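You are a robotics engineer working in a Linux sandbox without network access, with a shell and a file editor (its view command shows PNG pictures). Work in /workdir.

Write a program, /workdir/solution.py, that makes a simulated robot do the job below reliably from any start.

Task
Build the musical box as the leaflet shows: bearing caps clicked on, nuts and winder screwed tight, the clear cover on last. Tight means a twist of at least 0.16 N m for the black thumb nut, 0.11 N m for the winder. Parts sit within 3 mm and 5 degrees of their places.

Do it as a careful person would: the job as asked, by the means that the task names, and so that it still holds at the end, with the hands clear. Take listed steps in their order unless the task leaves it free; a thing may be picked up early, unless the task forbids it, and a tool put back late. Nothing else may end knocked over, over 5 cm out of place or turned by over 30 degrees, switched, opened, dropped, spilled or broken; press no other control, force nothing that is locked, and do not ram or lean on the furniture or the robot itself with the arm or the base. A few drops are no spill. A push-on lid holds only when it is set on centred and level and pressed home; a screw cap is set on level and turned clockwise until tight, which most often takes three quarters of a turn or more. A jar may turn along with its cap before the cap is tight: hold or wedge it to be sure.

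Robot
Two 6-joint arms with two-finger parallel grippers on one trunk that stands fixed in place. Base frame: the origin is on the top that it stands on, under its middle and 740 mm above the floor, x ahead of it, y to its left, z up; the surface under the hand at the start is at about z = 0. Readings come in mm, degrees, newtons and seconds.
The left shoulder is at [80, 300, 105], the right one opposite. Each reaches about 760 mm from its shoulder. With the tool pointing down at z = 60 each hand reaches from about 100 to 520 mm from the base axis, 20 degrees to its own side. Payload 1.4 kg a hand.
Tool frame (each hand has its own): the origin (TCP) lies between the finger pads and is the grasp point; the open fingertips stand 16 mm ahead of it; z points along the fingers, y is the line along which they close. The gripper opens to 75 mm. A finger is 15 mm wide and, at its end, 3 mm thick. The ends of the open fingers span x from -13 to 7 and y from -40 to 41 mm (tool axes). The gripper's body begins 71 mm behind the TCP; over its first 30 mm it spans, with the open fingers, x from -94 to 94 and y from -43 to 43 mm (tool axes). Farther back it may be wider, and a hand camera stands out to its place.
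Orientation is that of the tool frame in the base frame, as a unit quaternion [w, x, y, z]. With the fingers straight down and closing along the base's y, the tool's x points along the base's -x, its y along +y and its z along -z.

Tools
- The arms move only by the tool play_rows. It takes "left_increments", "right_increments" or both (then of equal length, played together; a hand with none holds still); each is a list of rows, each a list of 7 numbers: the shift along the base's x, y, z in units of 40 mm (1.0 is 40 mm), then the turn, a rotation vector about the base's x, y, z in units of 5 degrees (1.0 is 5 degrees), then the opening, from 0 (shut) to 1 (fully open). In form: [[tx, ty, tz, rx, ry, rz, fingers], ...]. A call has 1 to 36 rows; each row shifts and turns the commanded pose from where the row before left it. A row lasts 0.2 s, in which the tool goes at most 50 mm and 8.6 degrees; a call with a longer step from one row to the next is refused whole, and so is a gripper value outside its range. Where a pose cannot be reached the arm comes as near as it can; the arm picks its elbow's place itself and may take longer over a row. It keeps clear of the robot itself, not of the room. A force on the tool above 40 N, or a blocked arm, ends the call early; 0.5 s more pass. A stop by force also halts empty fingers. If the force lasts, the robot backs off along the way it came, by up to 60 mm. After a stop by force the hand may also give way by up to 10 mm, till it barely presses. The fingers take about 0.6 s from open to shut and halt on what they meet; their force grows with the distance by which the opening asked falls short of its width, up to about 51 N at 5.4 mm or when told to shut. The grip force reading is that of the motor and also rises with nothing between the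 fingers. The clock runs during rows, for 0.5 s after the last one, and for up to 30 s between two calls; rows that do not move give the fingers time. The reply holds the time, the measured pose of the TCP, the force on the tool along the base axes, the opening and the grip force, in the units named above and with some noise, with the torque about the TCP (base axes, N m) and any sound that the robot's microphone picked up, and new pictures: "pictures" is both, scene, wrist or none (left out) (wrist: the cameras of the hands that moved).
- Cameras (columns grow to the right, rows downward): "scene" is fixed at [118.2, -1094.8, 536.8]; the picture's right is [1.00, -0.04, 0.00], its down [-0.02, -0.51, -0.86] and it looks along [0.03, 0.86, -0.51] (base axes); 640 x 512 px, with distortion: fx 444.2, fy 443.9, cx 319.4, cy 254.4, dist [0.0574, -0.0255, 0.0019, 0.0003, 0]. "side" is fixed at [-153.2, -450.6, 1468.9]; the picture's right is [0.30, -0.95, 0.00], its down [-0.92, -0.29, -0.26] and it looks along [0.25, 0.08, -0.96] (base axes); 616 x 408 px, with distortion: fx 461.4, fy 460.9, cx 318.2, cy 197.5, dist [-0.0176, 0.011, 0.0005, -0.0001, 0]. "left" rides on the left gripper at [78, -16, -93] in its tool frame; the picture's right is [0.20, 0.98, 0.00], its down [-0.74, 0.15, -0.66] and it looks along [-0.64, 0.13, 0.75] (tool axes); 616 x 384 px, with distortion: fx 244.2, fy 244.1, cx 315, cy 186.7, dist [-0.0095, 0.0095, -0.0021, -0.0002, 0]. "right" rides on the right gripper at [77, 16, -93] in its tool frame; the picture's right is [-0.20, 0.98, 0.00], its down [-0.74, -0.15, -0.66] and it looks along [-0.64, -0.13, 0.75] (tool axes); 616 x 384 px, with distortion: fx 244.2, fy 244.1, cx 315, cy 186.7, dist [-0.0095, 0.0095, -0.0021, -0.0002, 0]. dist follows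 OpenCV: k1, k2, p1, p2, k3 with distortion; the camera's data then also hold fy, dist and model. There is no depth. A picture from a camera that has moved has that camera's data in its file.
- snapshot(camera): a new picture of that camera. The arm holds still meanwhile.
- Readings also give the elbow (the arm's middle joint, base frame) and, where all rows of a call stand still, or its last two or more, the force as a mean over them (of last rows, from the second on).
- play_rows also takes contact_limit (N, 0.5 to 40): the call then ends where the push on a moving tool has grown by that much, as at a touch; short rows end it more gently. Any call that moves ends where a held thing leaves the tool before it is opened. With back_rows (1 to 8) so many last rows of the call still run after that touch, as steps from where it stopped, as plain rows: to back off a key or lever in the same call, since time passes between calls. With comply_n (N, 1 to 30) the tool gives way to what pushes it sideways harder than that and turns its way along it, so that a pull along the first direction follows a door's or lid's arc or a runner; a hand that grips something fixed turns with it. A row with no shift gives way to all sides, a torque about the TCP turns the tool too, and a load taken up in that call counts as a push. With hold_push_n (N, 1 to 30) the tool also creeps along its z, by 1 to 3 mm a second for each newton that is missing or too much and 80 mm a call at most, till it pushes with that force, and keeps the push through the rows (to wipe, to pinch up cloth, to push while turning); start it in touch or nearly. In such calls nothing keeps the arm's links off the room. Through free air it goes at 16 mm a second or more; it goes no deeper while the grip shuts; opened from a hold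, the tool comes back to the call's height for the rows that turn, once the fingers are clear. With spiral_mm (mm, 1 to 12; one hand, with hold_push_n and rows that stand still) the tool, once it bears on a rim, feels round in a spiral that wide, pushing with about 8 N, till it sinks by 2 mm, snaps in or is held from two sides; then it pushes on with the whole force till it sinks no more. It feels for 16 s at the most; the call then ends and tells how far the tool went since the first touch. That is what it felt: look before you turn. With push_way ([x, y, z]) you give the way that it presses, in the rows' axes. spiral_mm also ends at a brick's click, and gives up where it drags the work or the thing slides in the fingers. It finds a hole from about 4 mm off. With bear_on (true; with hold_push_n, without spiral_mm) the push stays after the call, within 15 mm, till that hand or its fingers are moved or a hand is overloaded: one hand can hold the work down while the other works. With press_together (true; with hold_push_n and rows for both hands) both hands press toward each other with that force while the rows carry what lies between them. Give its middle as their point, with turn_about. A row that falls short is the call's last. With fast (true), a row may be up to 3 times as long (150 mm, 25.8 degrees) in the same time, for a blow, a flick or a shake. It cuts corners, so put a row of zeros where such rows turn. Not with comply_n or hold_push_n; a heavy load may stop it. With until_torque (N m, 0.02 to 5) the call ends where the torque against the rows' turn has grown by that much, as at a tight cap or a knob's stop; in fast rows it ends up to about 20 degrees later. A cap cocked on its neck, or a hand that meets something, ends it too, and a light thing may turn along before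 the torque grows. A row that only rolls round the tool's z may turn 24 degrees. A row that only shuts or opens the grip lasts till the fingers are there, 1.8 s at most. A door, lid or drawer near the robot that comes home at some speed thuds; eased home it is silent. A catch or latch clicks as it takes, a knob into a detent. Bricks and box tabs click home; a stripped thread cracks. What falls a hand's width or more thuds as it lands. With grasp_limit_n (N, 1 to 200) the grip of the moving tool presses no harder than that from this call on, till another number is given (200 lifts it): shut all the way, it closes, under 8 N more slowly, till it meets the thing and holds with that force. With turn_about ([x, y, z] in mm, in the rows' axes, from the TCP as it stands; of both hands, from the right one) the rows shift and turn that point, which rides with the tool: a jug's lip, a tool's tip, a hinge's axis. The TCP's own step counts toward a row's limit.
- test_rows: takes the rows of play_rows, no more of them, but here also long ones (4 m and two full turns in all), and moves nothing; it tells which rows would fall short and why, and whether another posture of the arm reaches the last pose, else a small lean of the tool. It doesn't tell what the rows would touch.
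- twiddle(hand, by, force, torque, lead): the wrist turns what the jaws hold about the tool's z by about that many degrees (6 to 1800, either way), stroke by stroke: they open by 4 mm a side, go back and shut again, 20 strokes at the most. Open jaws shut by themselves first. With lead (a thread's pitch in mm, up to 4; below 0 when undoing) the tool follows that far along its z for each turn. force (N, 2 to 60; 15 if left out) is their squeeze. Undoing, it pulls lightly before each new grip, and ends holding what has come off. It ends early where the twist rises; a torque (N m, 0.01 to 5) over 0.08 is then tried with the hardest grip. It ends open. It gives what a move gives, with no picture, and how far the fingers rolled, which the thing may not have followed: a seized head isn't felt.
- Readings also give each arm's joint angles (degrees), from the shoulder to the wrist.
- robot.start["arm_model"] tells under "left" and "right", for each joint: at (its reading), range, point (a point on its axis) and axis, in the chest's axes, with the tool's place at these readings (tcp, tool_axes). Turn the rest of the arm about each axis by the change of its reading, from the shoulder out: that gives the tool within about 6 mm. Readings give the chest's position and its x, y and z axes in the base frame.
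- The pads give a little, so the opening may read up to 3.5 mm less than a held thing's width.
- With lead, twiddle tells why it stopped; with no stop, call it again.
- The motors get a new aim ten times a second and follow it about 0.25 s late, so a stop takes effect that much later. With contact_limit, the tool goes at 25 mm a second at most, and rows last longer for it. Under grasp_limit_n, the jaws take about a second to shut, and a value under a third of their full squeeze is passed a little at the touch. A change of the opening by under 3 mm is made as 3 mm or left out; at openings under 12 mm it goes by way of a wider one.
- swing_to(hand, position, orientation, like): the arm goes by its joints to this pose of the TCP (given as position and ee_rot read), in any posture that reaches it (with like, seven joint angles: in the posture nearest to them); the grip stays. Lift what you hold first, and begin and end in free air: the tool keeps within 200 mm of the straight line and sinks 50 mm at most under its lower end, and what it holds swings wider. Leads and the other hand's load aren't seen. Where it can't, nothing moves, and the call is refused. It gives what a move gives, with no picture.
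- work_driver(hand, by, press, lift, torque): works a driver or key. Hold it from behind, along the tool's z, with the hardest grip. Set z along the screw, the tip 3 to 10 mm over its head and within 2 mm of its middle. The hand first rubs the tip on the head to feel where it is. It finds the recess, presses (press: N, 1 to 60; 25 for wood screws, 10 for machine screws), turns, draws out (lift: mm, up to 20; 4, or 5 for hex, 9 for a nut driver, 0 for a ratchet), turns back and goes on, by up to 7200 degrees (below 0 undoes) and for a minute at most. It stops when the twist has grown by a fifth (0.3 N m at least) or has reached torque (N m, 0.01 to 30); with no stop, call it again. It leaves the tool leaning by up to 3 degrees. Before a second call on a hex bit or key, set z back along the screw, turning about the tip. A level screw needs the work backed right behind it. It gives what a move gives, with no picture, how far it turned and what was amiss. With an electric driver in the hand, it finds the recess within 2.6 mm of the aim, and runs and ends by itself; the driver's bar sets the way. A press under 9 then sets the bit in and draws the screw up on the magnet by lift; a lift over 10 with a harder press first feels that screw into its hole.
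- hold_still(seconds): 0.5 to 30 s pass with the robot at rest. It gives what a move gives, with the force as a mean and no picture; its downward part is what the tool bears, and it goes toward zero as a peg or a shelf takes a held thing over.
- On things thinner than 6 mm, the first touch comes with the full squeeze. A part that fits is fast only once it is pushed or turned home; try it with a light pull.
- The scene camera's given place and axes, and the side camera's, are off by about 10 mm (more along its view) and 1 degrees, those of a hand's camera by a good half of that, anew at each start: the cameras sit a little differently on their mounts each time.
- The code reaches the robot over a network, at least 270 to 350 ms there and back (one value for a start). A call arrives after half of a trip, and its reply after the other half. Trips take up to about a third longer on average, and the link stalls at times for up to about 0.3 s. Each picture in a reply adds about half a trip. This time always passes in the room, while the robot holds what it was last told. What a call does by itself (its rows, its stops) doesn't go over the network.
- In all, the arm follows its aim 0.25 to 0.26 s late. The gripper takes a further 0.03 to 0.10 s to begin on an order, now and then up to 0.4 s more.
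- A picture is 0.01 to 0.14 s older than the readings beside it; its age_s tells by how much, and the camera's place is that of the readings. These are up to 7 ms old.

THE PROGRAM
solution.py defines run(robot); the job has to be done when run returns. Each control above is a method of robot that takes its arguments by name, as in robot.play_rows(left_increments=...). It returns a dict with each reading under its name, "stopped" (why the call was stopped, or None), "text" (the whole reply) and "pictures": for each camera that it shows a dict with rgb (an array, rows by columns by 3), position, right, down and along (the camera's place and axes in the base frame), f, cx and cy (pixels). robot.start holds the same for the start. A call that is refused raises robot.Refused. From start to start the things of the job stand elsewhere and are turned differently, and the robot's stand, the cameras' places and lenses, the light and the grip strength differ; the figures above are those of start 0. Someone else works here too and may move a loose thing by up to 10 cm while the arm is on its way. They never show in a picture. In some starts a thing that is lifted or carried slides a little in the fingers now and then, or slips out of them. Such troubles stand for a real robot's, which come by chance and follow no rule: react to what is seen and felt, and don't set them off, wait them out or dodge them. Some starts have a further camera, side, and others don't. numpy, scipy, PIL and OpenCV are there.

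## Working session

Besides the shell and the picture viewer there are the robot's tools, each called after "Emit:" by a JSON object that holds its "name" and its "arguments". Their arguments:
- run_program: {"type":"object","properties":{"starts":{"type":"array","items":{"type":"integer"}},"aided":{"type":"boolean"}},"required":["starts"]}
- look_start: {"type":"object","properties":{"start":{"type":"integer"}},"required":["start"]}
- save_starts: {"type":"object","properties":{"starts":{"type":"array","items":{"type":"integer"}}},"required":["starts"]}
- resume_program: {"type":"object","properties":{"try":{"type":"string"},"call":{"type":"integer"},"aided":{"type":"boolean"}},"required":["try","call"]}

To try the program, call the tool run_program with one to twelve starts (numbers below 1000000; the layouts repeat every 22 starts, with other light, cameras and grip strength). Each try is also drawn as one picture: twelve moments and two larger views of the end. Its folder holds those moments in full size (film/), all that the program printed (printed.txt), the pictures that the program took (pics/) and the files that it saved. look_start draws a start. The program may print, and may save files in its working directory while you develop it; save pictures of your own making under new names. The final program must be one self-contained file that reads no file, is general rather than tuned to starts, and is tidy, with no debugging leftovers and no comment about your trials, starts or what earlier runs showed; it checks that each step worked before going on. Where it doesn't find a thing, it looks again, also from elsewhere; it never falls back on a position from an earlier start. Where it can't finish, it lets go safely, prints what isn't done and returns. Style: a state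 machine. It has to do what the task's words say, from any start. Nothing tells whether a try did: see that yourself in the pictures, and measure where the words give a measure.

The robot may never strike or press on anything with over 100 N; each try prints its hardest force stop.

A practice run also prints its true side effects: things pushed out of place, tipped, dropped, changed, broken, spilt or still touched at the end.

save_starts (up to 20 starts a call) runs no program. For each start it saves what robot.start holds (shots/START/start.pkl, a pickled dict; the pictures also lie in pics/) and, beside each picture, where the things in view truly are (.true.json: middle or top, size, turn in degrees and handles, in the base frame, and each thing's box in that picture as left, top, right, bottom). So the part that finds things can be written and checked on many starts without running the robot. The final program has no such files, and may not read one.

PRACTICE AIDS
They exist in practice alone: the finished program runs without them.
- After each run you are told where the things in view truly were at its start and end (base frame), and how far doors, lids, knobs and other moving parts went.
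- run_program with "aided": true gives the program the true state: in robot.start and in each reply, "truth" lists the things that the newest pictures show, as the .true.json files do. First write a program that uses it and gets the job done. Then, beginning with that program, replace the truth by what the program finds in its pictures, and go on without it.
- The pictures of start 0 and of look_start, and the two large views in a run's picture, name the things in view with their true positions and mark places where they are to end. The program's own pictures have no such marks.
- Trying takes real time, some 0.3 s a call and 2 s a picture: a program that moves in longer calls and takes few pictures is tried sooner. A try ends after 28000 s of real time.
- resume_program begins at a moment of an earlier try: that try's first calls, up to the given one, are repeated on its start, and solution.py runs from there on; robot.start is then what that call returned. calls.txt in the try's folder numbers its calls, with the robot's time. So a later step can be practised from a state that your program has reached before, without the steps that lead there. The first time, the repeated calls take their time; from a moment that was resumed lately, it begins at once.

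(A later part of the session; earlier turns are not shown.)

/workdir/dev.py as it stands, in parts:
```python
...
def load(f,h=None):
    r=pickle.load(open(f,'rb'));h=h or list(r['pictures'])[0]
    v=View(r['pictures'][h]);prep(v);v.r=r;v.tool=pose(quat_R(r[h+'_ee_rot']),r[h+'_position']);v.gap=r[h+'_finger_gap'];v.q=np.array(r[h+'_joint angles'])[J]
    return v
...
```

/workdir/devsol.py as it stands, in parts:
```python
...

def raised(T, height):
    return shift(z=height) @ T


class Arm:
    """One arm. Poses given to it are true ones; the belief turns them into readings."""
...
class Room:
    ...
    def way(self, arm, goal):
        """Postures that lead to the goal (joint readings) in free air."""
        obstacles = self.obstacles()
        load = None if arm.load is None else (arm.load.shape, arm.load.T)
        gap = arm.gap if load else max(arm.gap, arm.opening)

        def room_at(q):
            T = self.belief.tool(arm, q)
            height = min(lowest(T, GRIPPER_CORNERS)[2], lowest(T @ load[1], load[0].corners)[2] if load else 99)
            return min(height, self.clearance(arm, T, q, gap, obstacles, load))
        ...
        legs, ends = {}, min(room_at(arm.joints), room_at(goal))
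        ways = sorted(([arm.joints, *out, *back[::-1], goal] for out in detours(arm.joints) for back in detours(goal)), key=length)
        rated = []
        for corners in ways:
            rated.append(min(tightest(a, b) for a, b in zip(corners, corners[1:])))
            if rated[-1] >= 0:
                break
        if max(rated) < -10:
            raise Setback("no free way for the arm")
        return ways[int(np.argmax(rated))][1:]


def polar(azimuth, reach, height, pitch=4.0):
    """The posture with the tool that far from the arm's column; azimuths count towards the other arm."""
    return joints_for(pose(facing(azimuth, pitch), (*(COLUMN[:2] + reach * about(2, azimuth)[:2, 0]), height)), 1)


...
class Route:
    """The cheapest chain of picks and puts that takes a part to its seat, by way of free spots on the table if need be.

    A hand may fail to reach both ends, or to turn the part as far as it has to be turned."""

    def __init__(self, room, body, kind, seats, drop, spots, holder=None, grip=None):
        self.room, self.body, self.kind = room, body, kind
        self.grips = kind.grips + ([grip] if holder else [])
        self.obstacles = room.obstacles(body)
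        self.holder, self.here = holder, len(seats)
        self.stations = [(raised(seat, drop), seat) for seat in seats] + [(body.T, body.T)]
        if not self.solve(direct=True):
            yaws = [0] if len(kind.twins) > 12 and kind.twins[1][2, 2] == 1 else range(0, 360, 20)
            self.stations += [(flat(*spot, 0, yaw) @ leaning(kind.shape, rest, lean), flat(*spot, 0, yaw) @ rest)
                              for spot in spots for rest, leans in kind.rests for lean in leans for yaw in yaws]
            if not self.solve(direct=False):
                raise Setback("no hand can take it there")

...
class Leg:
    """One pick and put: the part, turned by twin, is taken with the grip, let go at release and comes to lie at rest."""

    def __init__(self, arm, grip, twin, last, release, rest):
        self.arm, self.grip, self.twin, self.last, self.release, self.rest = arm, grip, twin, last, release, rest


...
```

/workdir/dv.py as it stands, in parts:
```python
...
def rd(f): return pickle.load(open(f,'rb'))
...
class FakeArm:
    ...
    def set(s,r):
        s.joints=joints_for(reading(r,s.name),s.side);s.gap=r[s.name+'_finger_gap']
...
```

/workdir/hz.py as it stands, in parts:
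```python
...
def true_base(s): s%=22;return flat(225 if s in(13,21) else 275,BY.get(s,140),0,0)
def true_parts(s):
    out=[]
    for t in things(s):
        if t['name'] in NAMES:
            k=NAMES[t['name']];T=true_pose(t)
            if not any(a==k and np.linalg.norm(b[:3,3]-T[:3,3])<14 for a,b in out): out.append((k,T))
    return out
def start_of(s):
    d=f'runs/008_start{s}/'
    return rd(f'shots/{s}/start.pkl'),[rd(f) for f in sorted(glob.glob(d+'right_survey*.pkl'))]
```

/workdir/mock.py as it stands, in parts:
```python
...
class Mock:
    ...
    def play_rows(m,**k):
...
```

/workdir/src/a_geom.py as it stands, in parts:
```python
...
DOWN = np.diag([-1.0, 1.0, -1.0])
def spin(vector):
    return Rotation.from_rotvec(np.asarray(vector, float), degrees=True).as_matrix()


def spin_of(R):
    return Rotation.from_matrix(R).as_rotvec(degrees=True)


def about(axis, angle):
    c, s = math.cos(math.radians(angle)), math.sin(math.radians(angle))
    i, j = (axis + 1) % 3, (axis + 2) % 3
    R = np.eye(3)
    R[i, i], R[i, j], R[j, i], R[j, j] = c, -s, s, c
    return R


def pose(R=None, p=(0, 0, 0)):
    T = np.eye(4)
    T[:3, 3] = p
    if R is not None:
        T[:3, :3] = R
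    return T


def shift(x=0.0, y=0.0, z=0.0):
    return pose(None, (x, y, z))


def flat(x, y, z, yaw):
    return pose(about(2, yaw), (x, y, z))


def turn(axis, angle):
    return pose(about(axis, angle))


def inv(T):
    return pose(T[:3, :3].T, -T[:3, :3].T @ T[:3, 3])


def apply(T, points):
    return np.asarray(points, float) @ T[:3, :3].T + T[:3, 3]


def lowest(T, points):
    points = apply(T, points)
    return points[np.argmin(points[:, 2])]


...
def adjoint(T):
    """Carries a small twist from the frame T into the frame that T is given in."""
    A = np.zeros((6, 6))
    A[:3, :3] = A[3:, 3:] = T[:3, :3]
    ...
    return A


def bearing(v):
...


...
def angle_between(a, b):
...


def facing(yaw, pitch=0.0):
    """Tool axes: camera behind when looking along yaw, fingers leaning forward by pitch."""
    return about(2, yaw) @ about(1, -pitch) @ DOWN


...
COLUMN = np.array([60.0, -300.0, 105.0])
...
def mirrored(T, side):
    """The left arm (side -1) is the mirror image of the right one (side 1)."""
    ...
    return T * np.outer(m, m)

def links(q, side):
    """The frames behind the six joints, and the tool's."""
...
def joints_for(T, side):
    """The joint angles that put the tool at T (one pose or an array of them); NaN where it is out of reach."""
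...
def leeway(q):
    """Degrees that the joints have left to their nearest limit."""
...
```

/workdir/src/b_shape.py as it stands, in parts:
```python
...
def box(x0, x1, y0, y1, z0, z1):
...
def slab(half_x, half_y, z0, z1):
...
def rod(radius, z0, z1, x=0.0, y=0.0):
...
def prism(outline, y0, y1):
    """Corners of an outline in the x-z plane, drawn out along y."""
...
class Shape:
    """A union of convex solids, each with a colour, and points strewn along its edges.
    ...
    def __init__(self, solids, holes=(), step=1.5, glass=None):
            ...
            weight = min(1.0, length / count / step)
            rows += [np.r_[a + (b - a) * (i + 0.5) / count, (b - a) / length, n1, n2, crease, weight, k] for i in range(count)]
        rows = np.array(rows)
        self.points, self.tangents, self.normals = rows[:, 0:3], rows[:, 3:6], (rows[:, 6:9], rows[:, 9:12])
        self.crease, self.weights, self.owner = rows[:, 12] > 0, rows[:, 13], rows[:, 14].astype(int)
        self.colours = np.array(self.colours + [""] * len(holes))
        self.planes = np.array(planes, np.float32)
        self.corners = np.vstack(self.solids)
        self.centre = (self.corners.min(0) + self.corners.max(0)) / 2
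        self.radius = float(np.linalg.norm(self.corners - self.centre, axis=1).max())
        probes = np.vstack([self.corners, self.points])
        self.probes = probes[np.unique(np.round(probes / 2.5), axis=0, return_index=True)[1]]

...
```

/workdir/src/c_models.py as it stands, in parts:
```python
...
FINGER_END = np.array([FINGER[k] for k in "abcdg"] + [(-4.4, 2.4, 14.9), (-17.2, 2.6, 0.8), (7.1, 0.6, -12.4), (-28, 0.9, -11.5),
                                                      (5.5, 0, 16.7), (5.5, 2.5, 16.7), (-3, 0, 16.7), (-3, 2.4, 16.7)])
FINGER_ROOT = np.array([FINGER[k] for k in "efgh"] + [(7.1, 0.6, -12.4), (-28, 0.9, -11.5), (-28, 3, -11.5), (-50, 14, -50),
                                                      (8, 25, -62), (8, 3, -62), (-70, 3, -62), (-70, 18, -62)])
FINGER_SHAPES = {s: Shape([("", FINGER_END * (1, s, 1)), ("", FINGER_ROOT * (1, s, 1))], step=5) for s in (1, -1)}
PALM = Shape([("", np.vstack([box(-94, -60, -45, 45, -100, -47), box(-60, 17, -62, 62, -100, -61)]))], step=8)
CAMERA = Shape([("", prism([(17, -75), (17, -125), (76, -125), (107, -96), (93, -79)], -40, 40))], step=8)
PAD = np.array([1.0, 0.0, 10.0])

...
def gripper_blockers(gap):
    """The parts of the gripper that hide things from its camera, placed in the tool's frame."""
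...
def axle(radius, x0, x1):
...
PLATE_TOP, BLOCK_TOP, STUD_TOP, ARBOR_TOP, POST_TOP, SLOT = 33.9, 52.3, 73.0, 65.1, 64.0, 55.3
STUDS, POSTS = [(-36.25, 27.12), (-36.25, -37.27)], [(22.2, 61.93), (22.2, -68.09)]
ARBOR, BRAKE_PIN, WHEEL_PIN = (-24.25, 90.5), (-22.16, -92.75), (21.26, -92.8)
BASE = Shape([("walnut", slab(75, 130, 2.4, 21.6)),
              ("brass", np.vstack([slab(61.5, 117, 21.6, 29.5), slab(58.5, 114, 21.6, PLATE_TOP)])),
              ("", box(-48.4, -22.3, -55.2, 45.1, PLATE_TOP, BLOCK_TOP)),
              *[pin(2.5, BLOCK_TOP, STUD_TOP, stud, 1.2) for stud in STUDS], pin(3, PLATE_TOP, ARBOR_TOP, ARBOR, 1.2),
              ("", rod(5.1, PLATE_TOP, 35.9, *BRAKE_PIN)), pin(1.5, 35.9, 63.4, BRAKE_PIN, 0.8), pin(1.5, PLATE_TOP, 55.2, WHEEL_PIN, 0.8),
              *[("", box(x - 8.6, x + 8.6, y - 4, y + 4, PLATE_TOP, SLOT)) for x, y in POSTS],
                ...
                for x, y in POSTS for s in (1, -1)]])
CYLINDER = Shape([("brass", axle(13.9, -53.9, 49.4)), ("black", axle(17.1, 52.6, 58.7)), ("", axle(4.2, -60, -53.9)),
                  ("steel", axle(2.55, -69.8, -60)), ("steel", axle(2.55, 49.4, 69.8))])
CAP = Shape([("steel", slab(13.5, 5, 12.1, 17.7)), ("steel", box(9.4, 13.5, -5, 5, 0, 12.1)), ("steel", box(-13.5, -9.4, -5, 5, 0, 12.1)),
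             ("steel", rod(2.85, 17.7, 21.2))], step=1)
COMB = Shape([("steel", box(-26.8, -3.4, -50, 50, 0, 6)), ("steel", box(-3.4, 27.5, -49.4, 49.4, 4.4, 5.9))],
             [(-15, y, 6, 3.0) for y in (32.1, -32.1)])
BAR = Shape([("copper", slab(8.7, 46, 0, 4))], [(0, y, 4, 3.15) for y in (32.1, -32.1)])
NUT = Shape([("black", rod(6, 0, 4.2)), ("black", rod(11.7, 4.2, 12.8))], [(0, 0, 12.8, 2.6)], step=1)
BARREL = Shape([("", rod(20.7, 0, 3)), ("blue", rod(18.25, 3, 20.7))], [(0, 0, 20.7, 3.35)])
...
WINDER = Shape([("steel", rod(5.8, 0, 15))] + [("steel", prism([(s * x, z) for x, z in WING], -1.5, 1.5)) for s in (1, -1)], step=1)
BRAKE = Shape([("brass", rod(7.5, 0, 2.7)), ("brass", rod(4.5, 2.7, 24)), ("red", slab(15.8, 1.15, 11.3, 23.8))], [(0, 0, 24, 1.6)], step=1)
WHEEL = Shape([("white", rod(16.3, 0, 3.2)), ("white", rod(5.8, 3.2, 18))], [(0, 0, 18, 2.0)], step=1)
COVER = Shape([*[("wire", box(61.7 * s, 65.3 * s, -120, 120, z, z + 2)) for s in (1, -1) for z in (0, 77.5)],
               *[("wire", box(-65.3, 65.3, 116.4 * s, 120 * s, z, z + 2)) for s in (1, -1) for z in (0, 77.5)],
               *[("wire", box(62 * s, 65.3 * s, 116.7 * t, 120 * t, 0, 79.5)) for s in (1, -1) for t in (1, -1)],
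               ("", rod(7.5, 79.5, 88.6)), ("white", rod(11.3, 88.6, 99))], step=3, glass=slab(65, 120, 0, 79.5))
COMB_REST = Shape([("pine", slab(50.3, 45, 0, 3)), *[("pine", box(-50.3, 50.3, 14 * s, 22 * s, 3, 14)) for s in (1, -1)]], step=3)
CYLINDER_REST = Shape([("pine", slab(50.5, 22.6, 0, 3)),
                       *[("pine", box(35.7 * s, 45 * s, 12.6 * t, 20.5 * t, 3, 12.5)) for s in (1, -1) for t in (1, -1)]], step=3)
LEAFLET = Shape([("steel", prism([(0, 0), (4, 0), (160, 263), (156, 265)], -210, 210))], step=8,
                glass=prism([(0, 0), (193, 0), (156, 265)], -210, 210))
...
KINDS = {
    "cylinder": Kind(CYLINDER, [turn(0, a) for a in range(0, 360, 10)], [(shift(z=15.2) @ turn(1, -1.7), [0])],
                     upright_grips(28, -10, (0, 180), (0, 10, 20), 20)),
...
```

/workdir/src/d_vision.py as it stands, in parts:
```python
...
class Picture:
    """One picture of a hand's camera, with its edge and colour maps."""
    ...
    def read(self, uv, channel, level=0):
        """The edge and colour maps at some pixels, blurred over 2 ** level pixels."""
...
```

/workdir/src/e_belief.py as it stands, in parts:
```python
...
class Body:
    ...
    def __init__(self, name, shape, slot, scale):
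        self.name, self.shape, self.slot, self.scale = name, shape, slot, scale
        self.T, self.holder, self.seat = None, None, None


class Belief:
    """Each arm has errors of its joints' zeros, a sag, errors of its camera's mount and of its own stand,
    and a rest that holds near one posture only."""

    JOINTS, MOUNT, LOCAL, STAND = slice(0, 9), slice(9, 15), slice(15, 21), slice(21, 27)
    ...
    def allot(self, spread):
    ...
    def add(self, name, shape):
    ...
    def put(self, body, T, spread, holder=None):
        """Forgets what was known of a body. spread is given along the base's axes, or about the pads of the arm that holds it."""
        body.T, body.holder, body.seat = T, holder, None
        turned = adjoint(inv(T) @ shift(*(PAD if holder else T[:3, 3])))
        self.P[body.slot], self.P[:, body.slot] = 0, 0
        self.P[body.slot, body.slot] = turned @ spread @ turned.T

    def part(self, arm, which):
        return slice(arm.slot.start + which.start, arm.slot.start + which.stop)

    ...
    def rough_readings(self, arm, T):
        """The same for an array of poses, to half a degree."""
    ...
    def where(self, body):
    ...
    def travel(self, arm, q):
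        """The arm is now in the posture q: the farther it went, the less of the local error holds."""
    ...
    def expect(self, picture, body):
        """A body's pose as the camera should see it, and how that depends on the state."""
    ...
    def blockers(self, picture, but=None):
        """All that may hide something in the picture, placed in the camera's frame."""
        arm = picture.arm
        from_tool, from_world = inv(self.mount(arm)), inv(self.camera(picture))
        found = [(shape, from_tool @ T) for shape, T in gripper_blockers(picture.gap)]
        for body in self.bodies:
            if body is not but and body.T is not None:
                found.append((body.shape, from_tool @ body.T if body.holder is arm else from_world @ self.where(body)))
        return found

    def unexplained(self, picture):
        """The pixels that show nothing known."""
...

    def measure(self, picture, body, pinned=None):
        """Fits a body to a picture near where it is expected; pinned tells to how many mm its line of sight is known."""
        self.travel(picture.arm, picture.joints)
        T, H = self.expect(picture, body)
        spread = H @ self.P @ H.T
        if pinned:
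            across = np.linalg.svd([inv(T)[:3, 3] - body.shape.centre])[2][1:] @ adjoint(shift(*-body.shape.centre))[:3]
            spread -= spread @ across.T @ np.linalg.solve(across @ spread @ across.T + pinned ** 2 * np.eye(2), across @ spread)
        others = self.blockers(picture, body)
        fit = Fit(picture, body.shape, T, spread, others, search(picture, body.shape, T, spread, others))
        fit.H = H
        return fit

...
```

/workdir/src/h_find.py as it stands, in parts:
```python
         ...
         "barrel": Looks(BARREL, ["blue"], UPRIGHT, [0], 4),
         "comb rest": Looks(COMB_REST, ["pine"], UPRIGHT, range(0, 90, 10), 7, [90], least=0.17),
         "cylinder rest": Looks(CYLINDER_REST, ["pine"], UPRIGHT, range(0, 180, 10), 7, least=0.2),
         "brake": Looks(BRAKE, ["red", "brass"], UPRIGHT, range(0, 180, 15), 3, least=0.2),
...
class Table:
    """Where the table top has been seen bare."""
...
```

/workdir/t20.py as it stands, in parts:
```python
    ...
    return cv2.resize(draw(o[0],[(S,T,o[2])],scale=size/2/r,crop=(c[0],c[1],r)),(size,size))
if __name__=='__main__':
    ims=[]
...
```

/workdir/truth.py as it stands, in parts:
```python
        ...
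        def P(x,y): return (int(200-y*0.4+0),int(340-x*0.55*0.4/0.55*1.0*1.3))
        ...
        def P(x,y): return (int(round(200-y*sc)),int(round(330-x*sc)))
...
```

```bash
cd /workdir && cp -r src old/src_1229 && python3 - <<'E'
import re
p='src/c_models.py';s=open(p).read()
s=s.replace('''box(-60, 17, -62, 62, -100, -61)]))], step=8)''','''box(-60, 17, -48, 48, -100, -61)]))], step=8)''')
s=s.replace('''prism([(17, -75), (17, -125), (76, -125), (107, -96), (93, -79)], -40, 40)''','''prism([(17, -75), (17, -133), (76, -133), (101, -100), (93, -80)], -40, 40)''')
s=s.replace('''CYLINDER = Shape([("brass", axle(13.9, -53.9, 49.4)), ("black", axle(17.1, 52.6, 58.7)), ("", axle(4.2, -60, -53.9)),''',
'''GEAR = Shape([("black", axle(17.1, 52.6, 58.7))])
CYLINDER = Shape([("brass", axle(13.9, -53.9, 49.4)), ("black", GEAR.corners), ("", axle(4.2, -60, -53.9)),''')
s=s[:s.index('LEAFLET = ')]+'''LEAFLET, LEAFLET_WALL = (Shape([("steel", prism([(0, 0), (4, 0), (160, 263), (156, 265)], -half, half))], step=8,
                               glass=prism([(0, 0), (193, 0), (156, 265)], -half, half)) for half in (210, 520))


def pinch(yaw, pitch, floor, x=0.0, y=0.0):
    """The tool with its pads over (x, y) and the lowest corner of its fingers at the height floor."""
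    R = facing(yaw, pitch)
    return pose(R, (x - R[0] @ PAD, y - R[1] @ PAD, floor - (FINGER_END @ R[2]).min()))


class Grip:
    """A way to hold a part: the tool in the part's frame; fitting tells if the part may be set in its place like this.

    width is what the fingers close on, span what they have to pass on their way down."""

    def __init__(self, tool, width, cost=0.0, fitting=True):
        self.tool, self.width, self.cost, self.fitting, self.span = tool, width, cost, fitting, width

    @property
    def opening(self):
        return min(FULL_GAP, self.span + 2 * FINGER_ROOM)


class Kind:
    """A kind of part. twins are the turns that leave it looking the same, rests the ways in which it may be put on the table,
    each with the leans about its x at which it may be let go."""

    def __init__(self, shape, twins, rests, grips):
        self.shape, self.twins, self.rests, self.grips = shape, np.array(twins), rests, grips
        for grip in grips:
            near = apply(inv(grip.tool), shape.probes)
            near = near[(np.abs(near[:, 0]) < 12) & (near[:, 2] < 28)]
            grip.span = max(grip.width, 2 * np.abs(near[:, 1]).max()) if shape is not COVER else grip.width


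def upright_grips(width, floor, yaws, pitches, fitting, place=(0, 0), cost=0.0):
    return [Grip(pinch(yaw, pitch, floor, *place), width, cost + abs(pitch) / 15, abs(pitch) <= fitting) for yaw in yaws for pitch in pitches]


def lying_grips(rest, width, y, leans):
    """Grips across the part's x while it lies; leans holds (yaw, pitch, cost)."""
    return [Grip(inv(rest) @ pinch(yaw, pitch, 1.5, 0, y), width, cost, False) for yaw, pitch, cost in leans]


ROUND, HALF = [turn(2, a) for a in range(0, 360, 15)], [turn(2, 0), turn(2, 180)]
STANDING, LEANS = [(np.eye(4), [0])], (0, 10, 20, 30, 40, -12, -25)
CAP_LYING = shift(z=5) @ turn(0, 90) @ shift(z=-10.5)
WINDER_LYING = shift(z=5.8) @ turn(0, 106) @ shift(z=-14.5)
SIDEWAYS = [(yaw, pitch) for yaw in (90, -90) for pitch in (0, 15, 28, 44, -15, -28)]
KINDS = {
    "cylinder": Kind(CYLINDER, [turn(0, a) for a in range(0, 360, 10)], [(shift(z=15.2) @ turn(1, -1.7), [0])],
                     upright_grips(28, -10, (0, 180), (0, 10, 20, -12), 20)),
    "cap": Kind(CAP, HALF, [(np.eye(4), [0, -8, 8, -16, 16]), (CAP_LYING, [0])],
                upright_grips(27, 7, (90,), (0, 15), 15, (0, 2.5)) + upright_grips(27, 5, (90,), (28, -15), 0)
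                + lying_grips(CAP_LYING, 27, 1, [(yaw, pitch, abs(pitch) / 20) for yaw, pitch in SIDEWAYS])),
    "comb": Kind(COMB, [np.eye(4)], STANDING, upright_grips(54.3, 0.4, (90, -90), (0, 8, -8, 18), 8, (0.35, 0))),
    "bar": Kind(BAR, HALF, STANDING, upright_grips(17.4, -1.8, (90,), (0, 8, -8, 18), 8)
                + upright_grips(17.4, 0.3, (90,), (0, 8, -8), 8, cost=1)),
    "nut": Kind(NUT, ROUND, STANDING, upright_grips(22.5, 3.5, (0,), LEANS, 12)),
    "barrel": Kind(BARREL, ROUND, STANDING, upright_grips(36, 7, (0,), LEANS, 12)),
    "winder": Kind(WINDER, HALF, STANDING, upright_grips(31.6, 13, (90,), (0, 15, -15), 15)),
    "brake": Kind(BRAKE, HALF, STANDING, upright_grips(9, 9, (0,), LEANS, 12)),
    "wheel": Kind(WHEEL, ROUND, STANDING, upright_grips(11.6, 5.5, (0,), LEANS, 12)),
    "cover": Kind(COVER, HALF, STANDING, upright_grips(22, 85, range(0, 180, 15), (0, 10, 20, 30), 30)),
}
FALLEN_WINDER = Kind(WINDER, HALF, [(WINDER_LYING, [0])],
                     lying_grips(WINDER_LYING, 11.6, 7, [(yaw, pitch, abs(pitch * yaw / 90 + 15) / 15) for yaw, pitch in SIDEWAYS]))


class Thread:
    """How a part is screwed on: the pitch, the turn after which it feels the same to the fingers, and the twist to reach."""

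    def __init__(self, pitch, period, torque):
        self.pitch, self.period, self.torque = pitch, period, torque


class Step:
    """A step of the leaflet. seat is the part's place on the base; from the height entry on, the base guides it;
    drop is how far above its seat the hand may have to leave it."""

    def __init__(self, name, seat, entry, drop=0.0, clicks=False, thread=None):
        self.name, self.seat, self.entry, self.drop, self.clicks, self.thread = name, seat, entry, drop, clicks, thread
        self.seats = [seat @ turn(2, yaw) for yaw in range(0, 180 if name == "winder" else 1, 10)]


STEPS = [Step("cylinder", flat(22.2, -3.07, 57.9, 90), 10),
         *[Step("cap", shift(*post, 51.9), 12.1, 3, clicks=True) for post in POSTS],
         Step("comb", shift(-21.5, -5.07, BLOCK_TOP), 20.7, 16),
         Step("bar", shift(-36.25, -5.07, 58.3), 14.7, 3),
         *[Step("nut", shift(*stud, 62.3), 10.7, 5.7, thread=Thread(0.8, 45, 0.24)) for stud in STUDS],
         Step("barrel", shift(*ARBOR, PLATE_TOP), 31.2),
         Step("winder", shift(*ARBOR, 55), 10.1, 5, thread=Thread(1.0, 180, 0.17)),
         Step("brake", flat(*BRAKE_PIN, 35.9, 90), 27.5),
         Step("wheel", shift(*WHEEL_PIN, PLATE_TOP), 21.3),
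         Step("cover", shift(z=21.6), 65)]
'''
s=s.replace("PAD = np.array([1.0, 0.0, 10.0])","PAD, FULL_GAP, FINGER_ROOM = np.array([1.0, 0.0, 10.0]), 75.0, 7.0")
open(p,'w').write(s)

p='src/a_geom.py';s=open(p).read()
s=s.replace('''def turn(axis, angle):''','''def raised(T, height):
    return shift(z=height) @ T


def turn(axis, angle):''')
s=s.replace('''def facing(''','''def apart(a, b):
    """How many mm and how many degrees two poses are apart."""
    return float(np.linalg.norm(b[:3, 3] - a[:3, 3])), float(np.linalg.norm(spin_of(b[:3, :3] @ a[:3, :3].T)))


def facing(''')
open(p,'w').write(s)

p='src/e_belief.py';s=open(p).read()
s=s.replace('''        body.T, body.holder, body.seat = T, holder, None
        turned = adjoint(inv(T) @ shift(*(PAD if holder else T[:3, 3])))
        self.P[body.slot], self.P[:, body.slot] = 0, 0
        self.P[body.slot, body.slot] = turned @ spread @ turned.T
''','''        body.T, body.holder, body.seat = T, holder, None
        self.P[body.slot], self.P[:, body.slot] = 0, 0
        self.loosen(body, spread)

    def loosen(self, body, spread):
        self.P[body.slot, body.slot] += body.own(spread)
''')
s=s.replace('''        self.T, self.holder, self.seat = None, None, None
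''','''        self.T, self.holder, self.seat = None, None, None

    def own(self, spread):
        """A spread along the base's axes, or about the pads of the arm that holds the body, in the body's own frame."""
        turned = adjoint(inv(self.T) @ shift(*(PAD if self.holder else self.T[:3, 3])))
        return turned @ spread @ turned.T
''')
s=s.replace('''"""Forgets what was known of a body. spread is given along the base's axes, or about the pads of the arm that holds it."""''','''"""Forgets what was known of a body's pose."""''')
s=s.replace('''        for body in self.bodies:
            if body is not but and body.T is not None:
                found.append((body.shape, from_tool @ body.T if body.holder is arm else from_world @ self.where(body)))
''','''        for body in self.bodies:
            if body is not but and body.T is not None:
                found.append((body.shape, from_tool @ body.T if body.holder is arm else from_world @ self.where(body)))
            if body.holder not in (None, arm):
                found += [(shape, from_world @ body.holder.tool @ T) for shape, T in gripper_blockers(body.holder.gap)]
''')
s=s.replace('''    def measure(self, picture, body, pinned=None):
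        """Fits a body to a picture near where it is expected; pinned tells to how many mm its line of sight is known."""
        self.travel(picture.arm, picture.joints)
        T, H = self.expect(picture, body)
        spread = H @ self.P @ H.T
''','''    def measure(self, picture, body, pinned=None, spread=None):
        """Fits a body to a picture near where it is expected.

        pinned tells to how many mm its line of sight is known; spread takes the place of what the filter knows."""
        self.travel(picture.arm, picture.joints)
        T, H = self.expect(picture, body)
        spread = H @ self.P @ H.T if spread is None else body.own(spread)
''')
open(p,'w').write(s)
E
cat > src/f_arm.py <<'E'


# ---------------------------------------------------------------- the arms

ROW_MM, ROW_DEGREES, MOST_ROWS = 45.0, 8.0, 36


class Setback(Exception):
    """Something did not go as planned."""


def rows_needed(a, b, mm=ROW_MM):
    distance, angle = apart(a, b)
    return max(distance / mm, angle / ROW_DEGREES)


def between(a, b, share):
    return pose(spin(share * spin_of(b[:3, :3] @ a[:3, :3].T)) @ a[:3, :3], a[:3, 3] + share * (b[:3, 3] - a[:3, 3]))


class Arm:
    """One arm. Poses given to it are true ones; the belief turns them into readings.

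    load is the body that it holds, grasp the grip with which it took that."""

    def __init__(self, name, robot, belief):
        self.name, self.robot, self.belief = name, robot, belief
        self.side = 1 if name == "right" else -1
        self.slot, self.foot = belief.allot(belief.ARM_SPREAD), mirrored(shift(*COLUMN[:2]), self.side)
        self.load, self.grasp, self.opening, self.believed_at = None, None, FULL_GAP, np.zeros(6)
        self.note(robot.start)
        camera = robot.start["pictures"][name]
        u, _, vt = np.linalg.svd(np.array([camera["right"], camera["down"], camera["along"]], float).T)
        self.mount = inv(self.reading) @ pose(u @ vt, camera["position"])

    def note(self, reply):
        w, x, y, z = reply[self.name + "_ee_rot"]
        self.reading = pose(Rotation.from_quat([x, y, z, w]).as_matrix(), reply[self.name + "_position"])
        self.joints = joints_for(self.reading, self.side)
        if np.isnan(self.joints).any():
            self.joints = np.array(reply[self.name + "_joint angles"])[[0, 1, 3, 4, 5, 6]]
        self.gap, self.reply = reply[self.name + "_finger_gap"], reply
        self.belief.travel(self, self.joints)

    @property
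    def tool(self):
        return self.belief.tool(self, self.joints)

    def holds(self, width):
        return max(2.0, width - 5.5) < self.gap < width + 4.5

    def reading_at(self, q):
        return links(q, self.side)[-1]

    def reading_for(self, T):
        q = self.belief.reading_for(self, T)
        if leeway(q) < 0.5:
            raise Setback("the arm does not reach there")
        return self.reading_at(q)

    def play(self, readings=(), rest=1, look=False, origin=None, then=None, **options):
        """Goes through the readings, a row each, stays for some rows, and then may set another opening.

        The rows count from the origin, or else from where the tool is. Returns why it was stopped, if it was."""
        way = [self.reading if origin is None else origin, *readings]
        rows = [[*(b[:3, 3] - a[:3, 3]) / 40, *spin_of(b[:3, :3] @ a[:3, :3].T) / 5] for a, b in zip(way, way[1:])] + [[0] * 6] * rest
        rows = [[*map(float, row), self.opening / FULL_GAP] for row in rows] + ([] if then is None else [[0.0] * 6 + [then / FULL_GAP]])
        while rows:
            count = math.ceil(len(rows) / math.ceil(len(rows) / MOST_ROWS))
            if look and count == len(rows):
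                options["pictures"] = "wrist"
            try:
                self.note(self.robot.play_rows(**{self.name + "_increments": rows[:count]}, **options))
            except self.robot.Refused as refusal:
                raise Setback(f"a move was refused: {refusal}") from refusal
            rows = rows[count:]
            if self.load is not None and self.opening == 0 and self.gap < max(2.0, self.grasp.width - 8):
                raise Setback("it slipped out of the fingers")
            if self.reply["stopped"]:
                return self.reply["stopped"]
            if "out of reach" in self.reply["text"] and (rows or max(apart(self.reading, way[-1])) > 2.5):
                raise Setback("the arm fell short")
        self.opening = self.opening if then is None else then
        return None

    def follow(self, postures, **options):
        """Goes from posture to posture, by the joints."""
        corners = [self.joints, *postures]
        fine = np.vstack([np.linspace(a, b, 20, endpoint=False) for a, b in zip(corners, corners[1:])] + corners[-1:])
        poses = [self.reading_at(q) for q in fine]
        gone = np.cumsum([0] + [rows_needed(a, b) for a, b in zip(poses, poses[1:])])
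        marks = np.linspace(0, gone[-1], math.ceil(gone[-1] + 1e-6) + 1)[1:]
        if self.play([self.reading_at([np.interp(mark, gone, joint) for joint in fine.T]) for mark in marks], **options):
            raise Setback("the arm was stopped on its way")

    def probe(self, T, step, **options):
        """Goes straight towards T, so many mm a row. Returns why it was stopped, if it was."""
        end = self.reading_for(T)
        count = math.ceil(rows_needed(self.reading, end, step) + 1e-6)
        return self.play([between(self.reading, end, (i + 1) / count) for i in range(count)], **options)

    def glide(self, T, step=15.0, **options):
        if self.probe(T, step, **options):
            raise Setback("the arm was stopped on its way")

    def grip(self, opening, **options):
        self.opening = float(np.clip(opening, 0, FULL_GAP))
        self.play(**options)

    def picture(self):
        """The picture that came with the last reply, or else a new one."""
        if self.name not in (self.reply.get("pictures") or {}):
            self.play(look=True)
        return Picture(self.reply["pictures"][self.name], self)
E
cat > src/g_plan.py <<'E'


# ---------------------------------------------------------------- keeping clear of things

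HOVER = 30.0
GRIPPER_CORNERS = np.vstack([FINGER_END, FINGER_ROOT, PALM.corners, CAMERA.corners])
SILHOUETTE = np.unique(np.c_[GRIPPER_CORNERS, np.ones(len(GRIPPER_CORNERS))], axis=0)
POLE = Shape([("", rod(56, 0, 45)), ("", rod(43, 45, 75)), ("", np.vstack([rod(22, 75, 76, 15), rod(22, 699, 700, -229)]))], step=10)
PILLAR = Shape([("", rod(54, 0, 70)), ("", slab(38, 101, 0, 20))], step=10)
NEIGHBOURS = Shape([("", box(-95, 260, 200, 520, 0, 75))], step=10)


def polar(azimuth, reach, height, pitch=4.0):
    """The posture with the tool that far from the arm's column; azimuths count towards the other arm."""
    return joints_for(pose(facing(azimuth, pitch), (*(COLUMN[:2] + reach * about(2, azimuth)[:2, 0]), height)), 1)


TUCKED, PARKED = polar(0, 210, 175), polar(-30, 200, 170)


def separation(shape, T, other, place, least=30.0):
    """About how far two placed shapes are apart, up to least; negative if they overlap."""
    if np.linalg.norm(apply(T, shape.centre) - apply(place, other.centre)) < shape.radius + other.radius + least:
        for a, b, relative in ((shape, other, inv(place) @ T), (other, shape, inv(T) @ place)):
            points, margin = apply(relative, a.probes), max(least, 0)
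            points = points[((points > b.bounds[0] - margin) & (points < b.bounds[1] + margin)).all(1)]
            if len(points):
                least = min(least, float(b.distance(points).min()))
    return least


class Bulk:
    """The room that an arm takes up with its tool at T: solids for the hand and its load, balls for the links."""

    RADII = np.array([46, 40, 34, 34, 38] + [45] * 6 + [29] * 7 + [38], float)
    WRIST, UPPER_ARM = slice(0, 5), slice(11, 19)

    def __init__(self, arm, T, gap, load=None, q=None):
        self.arm, self.T = arm, T
        self.solids = [(FINGER_SHAPES[s], T @ shift(y=s * gap / 2), 0) for s in (1, -1)] + [(PALM, T, 2), (CAMERA, T, 2)]
        if load is not None:
            self.solids.append((load.shape, T @ load.T, 0))
        frames = links(joints_for(T, arm.side) if q is None else q, arm.side)
        shoulder, elbow, bend, wrist = (frame[:3, 3] for frame in frames[1:5])
        self.centres = np.array([apply(frames[6], (-44, 0, -115)), wrist, *apply(frames[4], [(-55, 0, 0), (55, 0, 0)]), (wrist + bend) / 2,
                                 *np.linspace(bend, elbow, 6), *np.linspace(elbow, shoulder, 9)[1:-1], apply(frames[0], (13, 0, 0))])

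    def height(self):
        return min(lowest(T, shape.corners)[2] for shape, T, _ in self.solids)

    def from_shape(self, shape, place, least):
        if lowest(-place, shape.corners)[2] < least + 3 - (self.centres[:11, 2] - self.RADII[:11]).min():
            least = min(least, float((shape.distance(apply(inv(place), self.centres[:11])) - self.RADII[:11]).min()) - 3)
        for solid, T, margin in self.solids:
            least = separation(solid, T, shape, place, least + margin) - margin
        return least

    def from_balls(self, centres, radii, links_):
        least = (np.linalg.norm(self.centres[links_, None] - centres, axis=2) - self.RADII[links_, None] - radii).min()
        return min(least, *[(shape.distance(apply(inv(T), centres)) - radii).min() for shape, T, _ in self.solids])

    def clearance(self, obstacles, other=None, least=25.0):
        """The room that is left to the obstacles, to the arm's own upper part and to the other arm, up to least."""
        least = min(least, self.from_balls(self.centres[self.UPPER_ARM], self.RADII[self.UPPER_ARM], self.WRIST))
        if other is not None:
            least = min(least, self.from_balls(other.centres, self.RADII, slice(None)) - 5)
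            obstacles = obstacles + [(shape, T) for shape, T, _ in other.solids]
        for shape, place in obstacles:
            least = self.from_shape(shape, place, least)
        return least


def joint_distance(a, b):
    return np.abs((b - a) * (1, 1, 1, 0.6, 0.6, 0.3)).max()


class Room:
    """What the arms have to keep clear of, and ways around it. mishaps are tool poses at which something went wrong."""

    def __init__(self, belief, arms, table):
        self.belief, self.arms, self.table, self.mishaps = belief, arms, table, []
        self.fixtures = [(POLE, np.eye(4))] + [(PILLAR, arm.foot) for arm in arms]

    def other(self, arm):
        return self.arms[self.arms[0] is arm]

    def obstacles(self, but=None):
        return self.fixtures + [(body.shape, self.belief.where(body)) for body in self.belief.bodies
                                if body.T is not None and body.holder is None and body is not but]

    def freedom(self, arm, tools):
        return leeway(self.belief.rough_readings(arm, tools))

    def bulk(self, arm, q):
        return Bulk(arm, self.belief.tool(arm, q), max(arm.gap, arm.opening), arm.load, q)

    def way(self, arm, goal):
        """Postures that lead to the goal (joint readings) in free air."""
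        obstacles, other = self.obstacles(), self.bulk(self.other(arm), self.other(arm).joints)

        def room_at(q):
            bulk = self.bulk(arm, q)
            return min(bulk.height() - 20, bulk.clearance(obstacles, other))

        def detours(q):
            reach = max(200.0, np.linalg.norm(arm.reading_at(q)[:2, 3] - arm.foot[:2, 3]))
            up = [q - (0, math.degrees(height / reach), 0, 0, 0, 0) for height in (40, 100)]
            tucked = np.r_[q[0], TUCKED[1:5], q[5]]
            return [[], up[:1], up[1:], [tucked], [up[0], tucked]]

        def length(corners):
            return sum(joint_distance(a, b) + 3 for a, b in zip(corners, corners[1:]))

        def tightest(a, b):
            key = (*a, *b)
            if key not in legs:
                legs[key] = 99.0 if leeway(b) > 0.5 else -99.0
                for q in np.linspace(a, b, 3 + int(joint_distance(a, b) / 2.5)):
                    wanted = min(18.0, *[room - 1 + joint_distance(q, end) for end, room in ends])
                    legs[key] = min(legs[key], room_at(q) - wanted)
                    if legs[key] < -8:
                        break
            return legs[key]

        legs, ends = {}, [(q, room_at(q)) for q in (arm.joints, goal)]
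        outs, backs, random = detours(arm.joints), detours(goal), np.random.default_rng(0)
        ways = sorted(([arm.joints, *out, *back[::-1], goal] for out in outs for back in backs), key=length)
        for _ in range(40):
            via = polar((arm.joints[0] + goal[0]) / 2 + random.uniform(-40, 40), random.uniform(200, 340), random.uniform(150, 260), 20)
            ways.append([arm.joints, *outs[random.integers(3)], np.r_[via[:5], random.uniform(-100, 100)], *backs[random.integers(3)], goal])
        rated = []
        for corners in ways:
            rated.append(99.0)
            for a, b in zip(corners, corners[1:]):
                rated[-1] = min(rated[-1], tightest(a, b)) if rated[-1] > -8 else rated[-1]
            if rated[-1] >= 0 or (len(rated) >= 25 and max(rated) > -4):
                break
        if max(rated) < -8:
            raise Setback("no free way for the arm")
        return ways[int(np.argmax(rated))][1:]

    def viewpoint(self, arm, point, distance, roll):
        """A free pose of the tool from which the camera sees a point well, with the wrist's roll near the given one; or None."""
        tools = np.array([pose(facing(yaw, pitch), point) @ shift(20, 0, -distance) for yaw in range(0, 360, 10) for pitch in (5, 15, 25, 35)])
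        q = self.belief.rough_readings(arm, tools)
        costs = np.where(leeway(q) > 8, np.abs(q[:, 5] - roll) / 20 + 15 * (1 + tools[:, 2, 2]), np.inf)
        obstacles = self.obstacles()
        return next((tools[i] for i in np.argsort(costs)[:30]
                     if costs[i] < np.inf and Bulk(arm, tools[i], FULL_GAP).clearance(obstacles) > 12), None)

    def stroke(self, body, axis):
        """The arm and grip that can roll farthest round a part on an upright axis, and between which yaws."""
        obstacles, best = self.obstacles(body), (0, None)
        for grip in (grip for grip in KINDS[body.name].grips if grip.fitting):
            tools = np.array([axis @ turn(2, yaw) @ grip.tool for yaw in range(0, 360, 5)])
            for arm in self.arms:
                free = np.minimum(self.freedom(arm, tools), self.freedom(arm, raised(tools, HOVER)) + 4) > 8
                if free.sum() - 8 * grip.cost > best[0]:
                    free = [ok and Bulk(arm, T, grip.opening).clearance(obstacles, least=3) > 2 for ok, T in zip(free, tools)] * 2
                    count, first = max((free[i:].index(False), i) for i in range(len(tools)))
                    if count - 8 * grip.cost > best[0]:
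                        best = (count - 8 * grip.cost, (arm, grip, 5 * first, 5 * (first + count - 1)))
        if best[1] is None:
            raise Setback("no hand can turn it")
        return best[1]


# ---------------------------------------------------------------- routes: which hand takes a part how, and where it sets it down

LEG_COST, MIDDLE, STAND_OFF = 12.0, (190, -40), 45.0


def leaning(shape, rest, lean):
    T = turn(0, lean) @ rest
    return raised(T, -lowest(T, shape.corners)[2]) if lean else rest


class Leg:
    """One pick and put: the part, turned by twin, is taken with the grip, let go at release and comes to lie at rest."""

    def __init__(self, arm, grip, twin, last=False, release=None, rest=None):
        self.arm, self.grip, self.twin, self.last, self.release, self.rest = arm, grip, twin, last, release, rest


class Holds:
    """What it costs each arm to hold a part at each of some poses, with each grip, in each of the part's twin turns.

    What the hand would run into is only worked out for those holds that come into question."""

    def __init__(self, room, obstacles, twins, grips, poses, hovers, gaps):
        self.room, self.obstacles, self.gaps, self.checked = room, obstacles, gaps, set()
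        self.tools = np.array(poses)[:, None, None] @ (twins[None] @ np.array([grip.tool for grip in grips])[:, None])
        self.costs = np.full((2, *self.tools.shape[:3]), np.inf)
        usable = self.tools[..., 2, 2] < -0.4
        usable[usable] = (self.tools[usable][:, 2] @ SILHOUETTE.T).min(1) > -0.6
        low, high = self.tools[usable], self.tools[usable]
        high[:, 2, 3] += np.broadcast_to(np.reshape(hovers, (-1, 1, 1)), usable.shape)[usable]
        for arm, costs in zip(room.arms, self.costs):
            free = np.minimum(room.freedom(arm, low), room.freedom(arm, high) + 2)
            costs[usable] = np.where(free > 6, 30 / np.maximum(free, 1) + 6 * (1 + low[:, 2, 2]), np.inf)

    def confirm(self, a, m, g, least):
        """Looks closely at the cheapest twin turns of a hold. Tells if its cost stands."""
        arm, costs = self.room.arms[a], self.costs[a, m, g]
        before = costs.min()
        while costs.min() < np.inf and (a, m, g, int(np.argmin(costs))) not in self.checked:
            s = int(np.argmin(costs))
            self.checked.add((a, m, g, s))
            T = self.tools[m, g, s]
            room = Bulk(arm, T, self.gaps[g]).clearance(self.obstacles, least=least + 4)
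            mishaps = sum(who is arm and max(np.divide(apart(T, there), (20, 14))) < 1 for who, there in self.room.mishaps)
            costs[s] += np.inf if room < least else 1.5 * (least + 4 - room) + 8 * mishaps
        return costs.min() < before + 0.3


class Route:
    """The cheapest chain of picks and puts that takes a part to its seat, by way of free spots on the table if need be.

    A hand may fail to reach both ends, or to turn the part as far as it has to be turned."""

    def __init__(self, room, body, step):
        self.room, self.body, self.step, self.kind = room, body, step, KINDS[body.name]
        self.obstacles, self.grips, self.here = room.obstacles(body), list(self.kind.grips), len(step.seats)
        if body.holder is not None:
            self.grips.append(Grip(inv(body.T), body.holder.grasp.width, 0, body.holder.grasp.fitting))
        seats = [room.belief.base.T @ seat for seat in step.seats]
        self.stations = [(raised(seat, step.drop), seat) for seat in seats] + [(body.T, body.T)]
        if not self.solve(2 * LEG_COST):
            self.stations += self.relays()
            if not self.solve(1e6):
                raise Setback("no hand can take it there")

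    def relays(self):
        """Poses at which the part may be let go on the table, each with the pose in which it comes to lie."""
        table, shape = self.room.table, self.kind.shape
        free = table.room(self.obstacles)
        need = np.ptp(shape.bounds[:, :2], axis=0).min() / 2 + 18
        costs = np.where(free.flat > need, np.linalg.norm(table.points[:, :2] - MIDDLE, axis=1) - 3 * np.minimum(free.flat, need + 30), np.inf)
        yaws = [0] if len(self.kind.twins) == len(ROUND) else range(0, 360, 20)
        found = []
        for _ in range(16):
            if costs.min() < np.inf:
                spot = table.points[np.argmin(costs)]
                costs[np.linalg.norm(table.points - spot, axis=1) < 55] = np.inf
                found += [(flat(*spot[:2], 2.5, yaw) @ leaning(shape, rest, lean), flat(*spot, yaw) @ rest)
                          for rest, leans in self.kind.rests for yaw in yaws for lean in leans
                          if table.at(free, apply(flat(*spot, yaw) @ rest, shape.corners)).min() > 12]
        return found

    def solve(self, most):
        here, arms, twins, count = self.here, self.room.arms, self.kind.twins, len(self.stations)
        releases, rests = zip(*self.stations)
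        hovers = np.where(np.arange(count) < here, self.step.entry + 15 - self.step.drop, HOVER)
        put = Holds(self.room, self.obstacles, twins, self.grips, releases, hovers, [grip.width + 5 for grip in self.grips])
        take = Holds(self.room, self.obstacles, twins, self.kind.grips, rests, HOVER, [grip.opening for grip in self.kind.grips])
        take.costs += np.array([grip.cost for grip in self.kind.grips])[:, None] + LEG_COST
        put.costs += np.array([angle_between(a[2, :3], b[2, :3]) / 5 for a, b in self.stations])[:, None, None]
        put.costs[:, :here, [not grip.fitting for grip in self.grips]] = put.costs[:, here] = np.inf
        for _ in range(600):
            takes, puts = take.costs.min(3), put.costs.min(3)
            to_go = np.where(np.arange(count) < here, 0, np.inf)
            for _ in range(4):
                holding = (puts + to_go[:, None]).min(1)
                taking = takes + holding[:, None, :len(self.kind.grips)]
                to_go[here:] = taking.min((0, 2))[here:]
            hold = (arms.index(self.body.holder), len(self.grips) - 1) if self.body.holder else None
            if (holding[hold] + LEG_COST if hold else to_go[here]) > most:
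                return False
            m, sound, self.legs = here, True, []
            while m >= here and len(self.legs) < 5:
                a, g = hold or np.unravel_index(np.argmin(taking[:, m]), takes[:, m].shape)
                end = int(np.argmin(puts[a, :, g] + to_go))
                sound &= (bool(hold) or take.confirm(a, m, g, 1.0)) & put.confirm(a, end, g, 0.0 if end < here else 4.0)
                self.legs.append(Leg(arms[a], self.grips[g], None if hold else twins[np.argmin(take.costs[a, m, g])], end < here,
                                     *(T @ twins[np.argmin(put.costs[a, end, g])] for T in self.stations[end])))
                m, hold = end, None
            if sound:
                return True
        return False


def meeting(room, giver, body, hold):
    """Where the giver, whose tool is at hold in the part's frame, can pass an upright grip of it to the other hand.

    Returns the part's pose and the taker's leg, or None."""
    taker, kind, random = room.other(giver), KINDS[body.name], np.random.default_rng(0)
    tools = np.tile(np.eye(4), (6000, 1, 1))
    angles = random.uniform((-20, -85, -180), (130, 0, 180), (len(tools), 3)) * (taker.side, 1, 1)
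    tools[:, :3, :3] = Rotation.from_euler("ZYZ", angles, degrees=True).as_matrix() @ DOWN
    tools[:, :3, 3] = random.uniform((180, -90, 130), (340, 90, 260), (len(tools), 3))
    free = np.minimum(room.freedom(taker, tools), room.freedom(taker, tools @ shift(z=-STAND_OFF)))
    options, obstacles = [], room.obstacles(body)
    for grip in kind.grips:
        for twin in kind.twins:
            given = tools @ inv(twin @ grip.tool) @ hold
            both = np.minimum(free, np.minimum(room.freedom(giver, given), room.freedom(giver, given @ shift(z=-STAND_OFF))))
            costs = np.where(both > 12, 60 / np.maximum(both, 1) + 3 * (tools @ taker.mount)[:, 2, 2] + tools[:, 2, 3] / 80, np.inf) + grip.cost
            options += [(costs[i], tools[i], given[i], grip, twin) for i in np.argsort(costs)[:25] if costs[i] < np.inf]
    for _, T, given, grip, twin in sorted(options, key=lambda option: option[0]):
        giving, taking = Bulk(giver, given, 18), Bulk(taker, T, grip.opening)
        if (min(giving.height(), taking.height()) > 50 and min(giving.clearance(obstacles), taking.clearance(obstacles)) > 20
                and min(taking.clearance([], giving), Bulk(taker, T, grip.width).clearance([], giving) + 2) > 2):
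            return given @ inv(hold), Leg(taker, grip, twin)
    return None


def pick_to_pass(room, body):
    """The leg with which a lying winder is best picked up so that the other hand can take it over by its wings."""
    kind = FALLEN_WINDER
    take = Holds(room, room.obstacles(body), kind.twins, kind.grips, [body.T], HOVER, [grip.opening for grip in kind.grips])
    take.costs += np.array([grip.cost for grip in kind.grips])[:, None]
    while take.costs.min() < np.inf:
        a, _, g, s = np.unravel_index(np.argmin(take.costs), take.costs.shape)
        if take.confirm(a, 0, g, 1.0):
            if meeting(room, room.arms[a], body, kind.twins[s] @ kind.grips[g].tool):
                return Leg(room.arms[a], kind.grips[g], kind.twins[s])
            take.costs[a, 0, g, s] = np.inf
    raise Setback("no hand can pick it up")
E
python3 - <<'E'
p='/workdir/src/b_shape.py';s=open(p).read()
s=s.replace('''        self.centre = (self.corners.min(0) + self.corners.max(0)) / 2
''','''        self.bounds = np.array([self.corners.min(0), self.corners.max(0)])
        self.centre = self.bounds.mean(0)
''')
open(p,'w').write(s)
E
cat > tplan.py <<'E'
exec(open('hz.py').read())
class Rb: pass
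def world(s,rng=None):
    rb=Rb();rb.start=rd(f'shots/{s}/start.pkl');B=Belief();arms=[Arm(h,rb,B) for h in('right','left')]
    for a in arms: a.joints=PARKED
    TB=Table(B);room=Room(B,arms,TB);B.base=B.add('base',BASE);B.put(B.base,true_base(s),np.zeros((6,6)));Z6=np.zeros((6,6))
    B.put(B.add('leaflet',LEAFLET_WALL),B.base.T@shift(248,-200),Z6);room.fixtures.append((NEIGHBOURS,B.base.T.copy()))
    tp=true_parts(s)
    for k,T in tp: B.put(B.add(k,KINDS[k].shape),T,Z6)
    d=dict(tp);B.put(B.add('comb rest',COMB_REST),d['comb']@shift(20,0,-14),Z6)
    if d['cylinder'][2,3]>19.5: B.put(B.add('cylinder rest',CYLINDER_REST),flat(*d['cylinder'][:2,3],0,bearing(d['cylinder'][:,0])),Z6)
    p=TB.points;TB.bare.flat[(p[:,0]>-30)&(p[:,0]<500)&(p[:,1]>B.base.T[1,3]-490)&(p[:,1]<60)]=1
    for sh,T in room.obstacles(): TB.bare.flat[sh.distance(apply(inv(T),p+4*Z))<8]=0
    return B,arms,room
if __name__=='__main__':
  for s in map(int,sys.argv[1:]):
    B,arms,room=world(s);out=[];t0=time.time()
    for st in STEPS:
        b=[b for b in B.bodies if b.name==st.name and b.seat is None][0];t=time.time();o=b.name[:3]+':';kind=KINDS[b.name]
        try:
            if b.name=='winder':
                l=pick_to_pass(room,b);W,l2=meeting(room,l.arm,b,l.twin@l.grip.tool);o+=l.arm.name[0].upper()+str(FALLEN_WINDER.grips.index(l.grip))+'>%d>'%kind.grips.index(l2.grip)
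                if os.environ.get('V'): print(W[:3,3],W[:3,2],joints_for(W@l.twin@l.grip.tool,l.arm.side),joints_for(W@l2.twin@l2.grip.tool,l2.arm.side))
                b.T,b.holder=inv(l2.twin@l2.grip.tool),l2.arm;l2.arm.grasp=l2.grip
            r=Route(room,b,st);o+=''.join(l.arm.name[0].upper()+str(r.grips.index(l.grip)) for l in r.legs)
            if st.thread:
                b.holder=None;a,g,lo,hi=room.stroke(b,B.base.T@raised(st.seat,st.drop));o+='/%s%d,%d'%(a.name[0].upper(),kind.grips.index(g),hi-lo)
        except Setback as e: o+='FAIL(%s)'%e
        out.append(o+('(%.0fs)'%(time.time()-t) if time.time()-t>3 else ''));b.seat=st.seat;b.holder=None
    print(s,int(B.base.T[1,3]),' '.join(out),flush=True)
E
MODS=abcdefgh timeout 500 python3 tplan.py 0 1 2 3
```

```text
0 -160 cyl:R4 cap:R7R0 cap:R4L7R0 com:R0 bar:R4 nut:R0/R0,235 nut:R1/R0,240 bar:R0 win:R7>0>L3/R0,230 bra:R0 whe:R0 cov:R10
1 140 cyl:L4 cap:R10R15L0 cap:R5R15L0 com:L5 bar:R1L4 nut:R0L0/L0,235 nut:L1/L0,235 bar:L3L0 win:R4>2>L3/L0,240 bra:R1 whe:R5 cov:L42
2 40 cyl:R0 cap:R10L7R1 cap:R10L7L1 com:R1 bar:R5 nut:R1/L0,235 nut:R1/R0,230 bar:R5 win:R7>0>L3/L0,235 bra:R1 whe:L4R0 cov:L38
3 140 cyl:L4 cap:R4L7L0 cap:R4R7L1 com:R0L4 bar:R1L4 nut:R0L0/L0,235 nut:R1/L0,235 bar:L1 win:R4>2>L3/L0,240 bra:R1 whe:R1 cov:L42
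```

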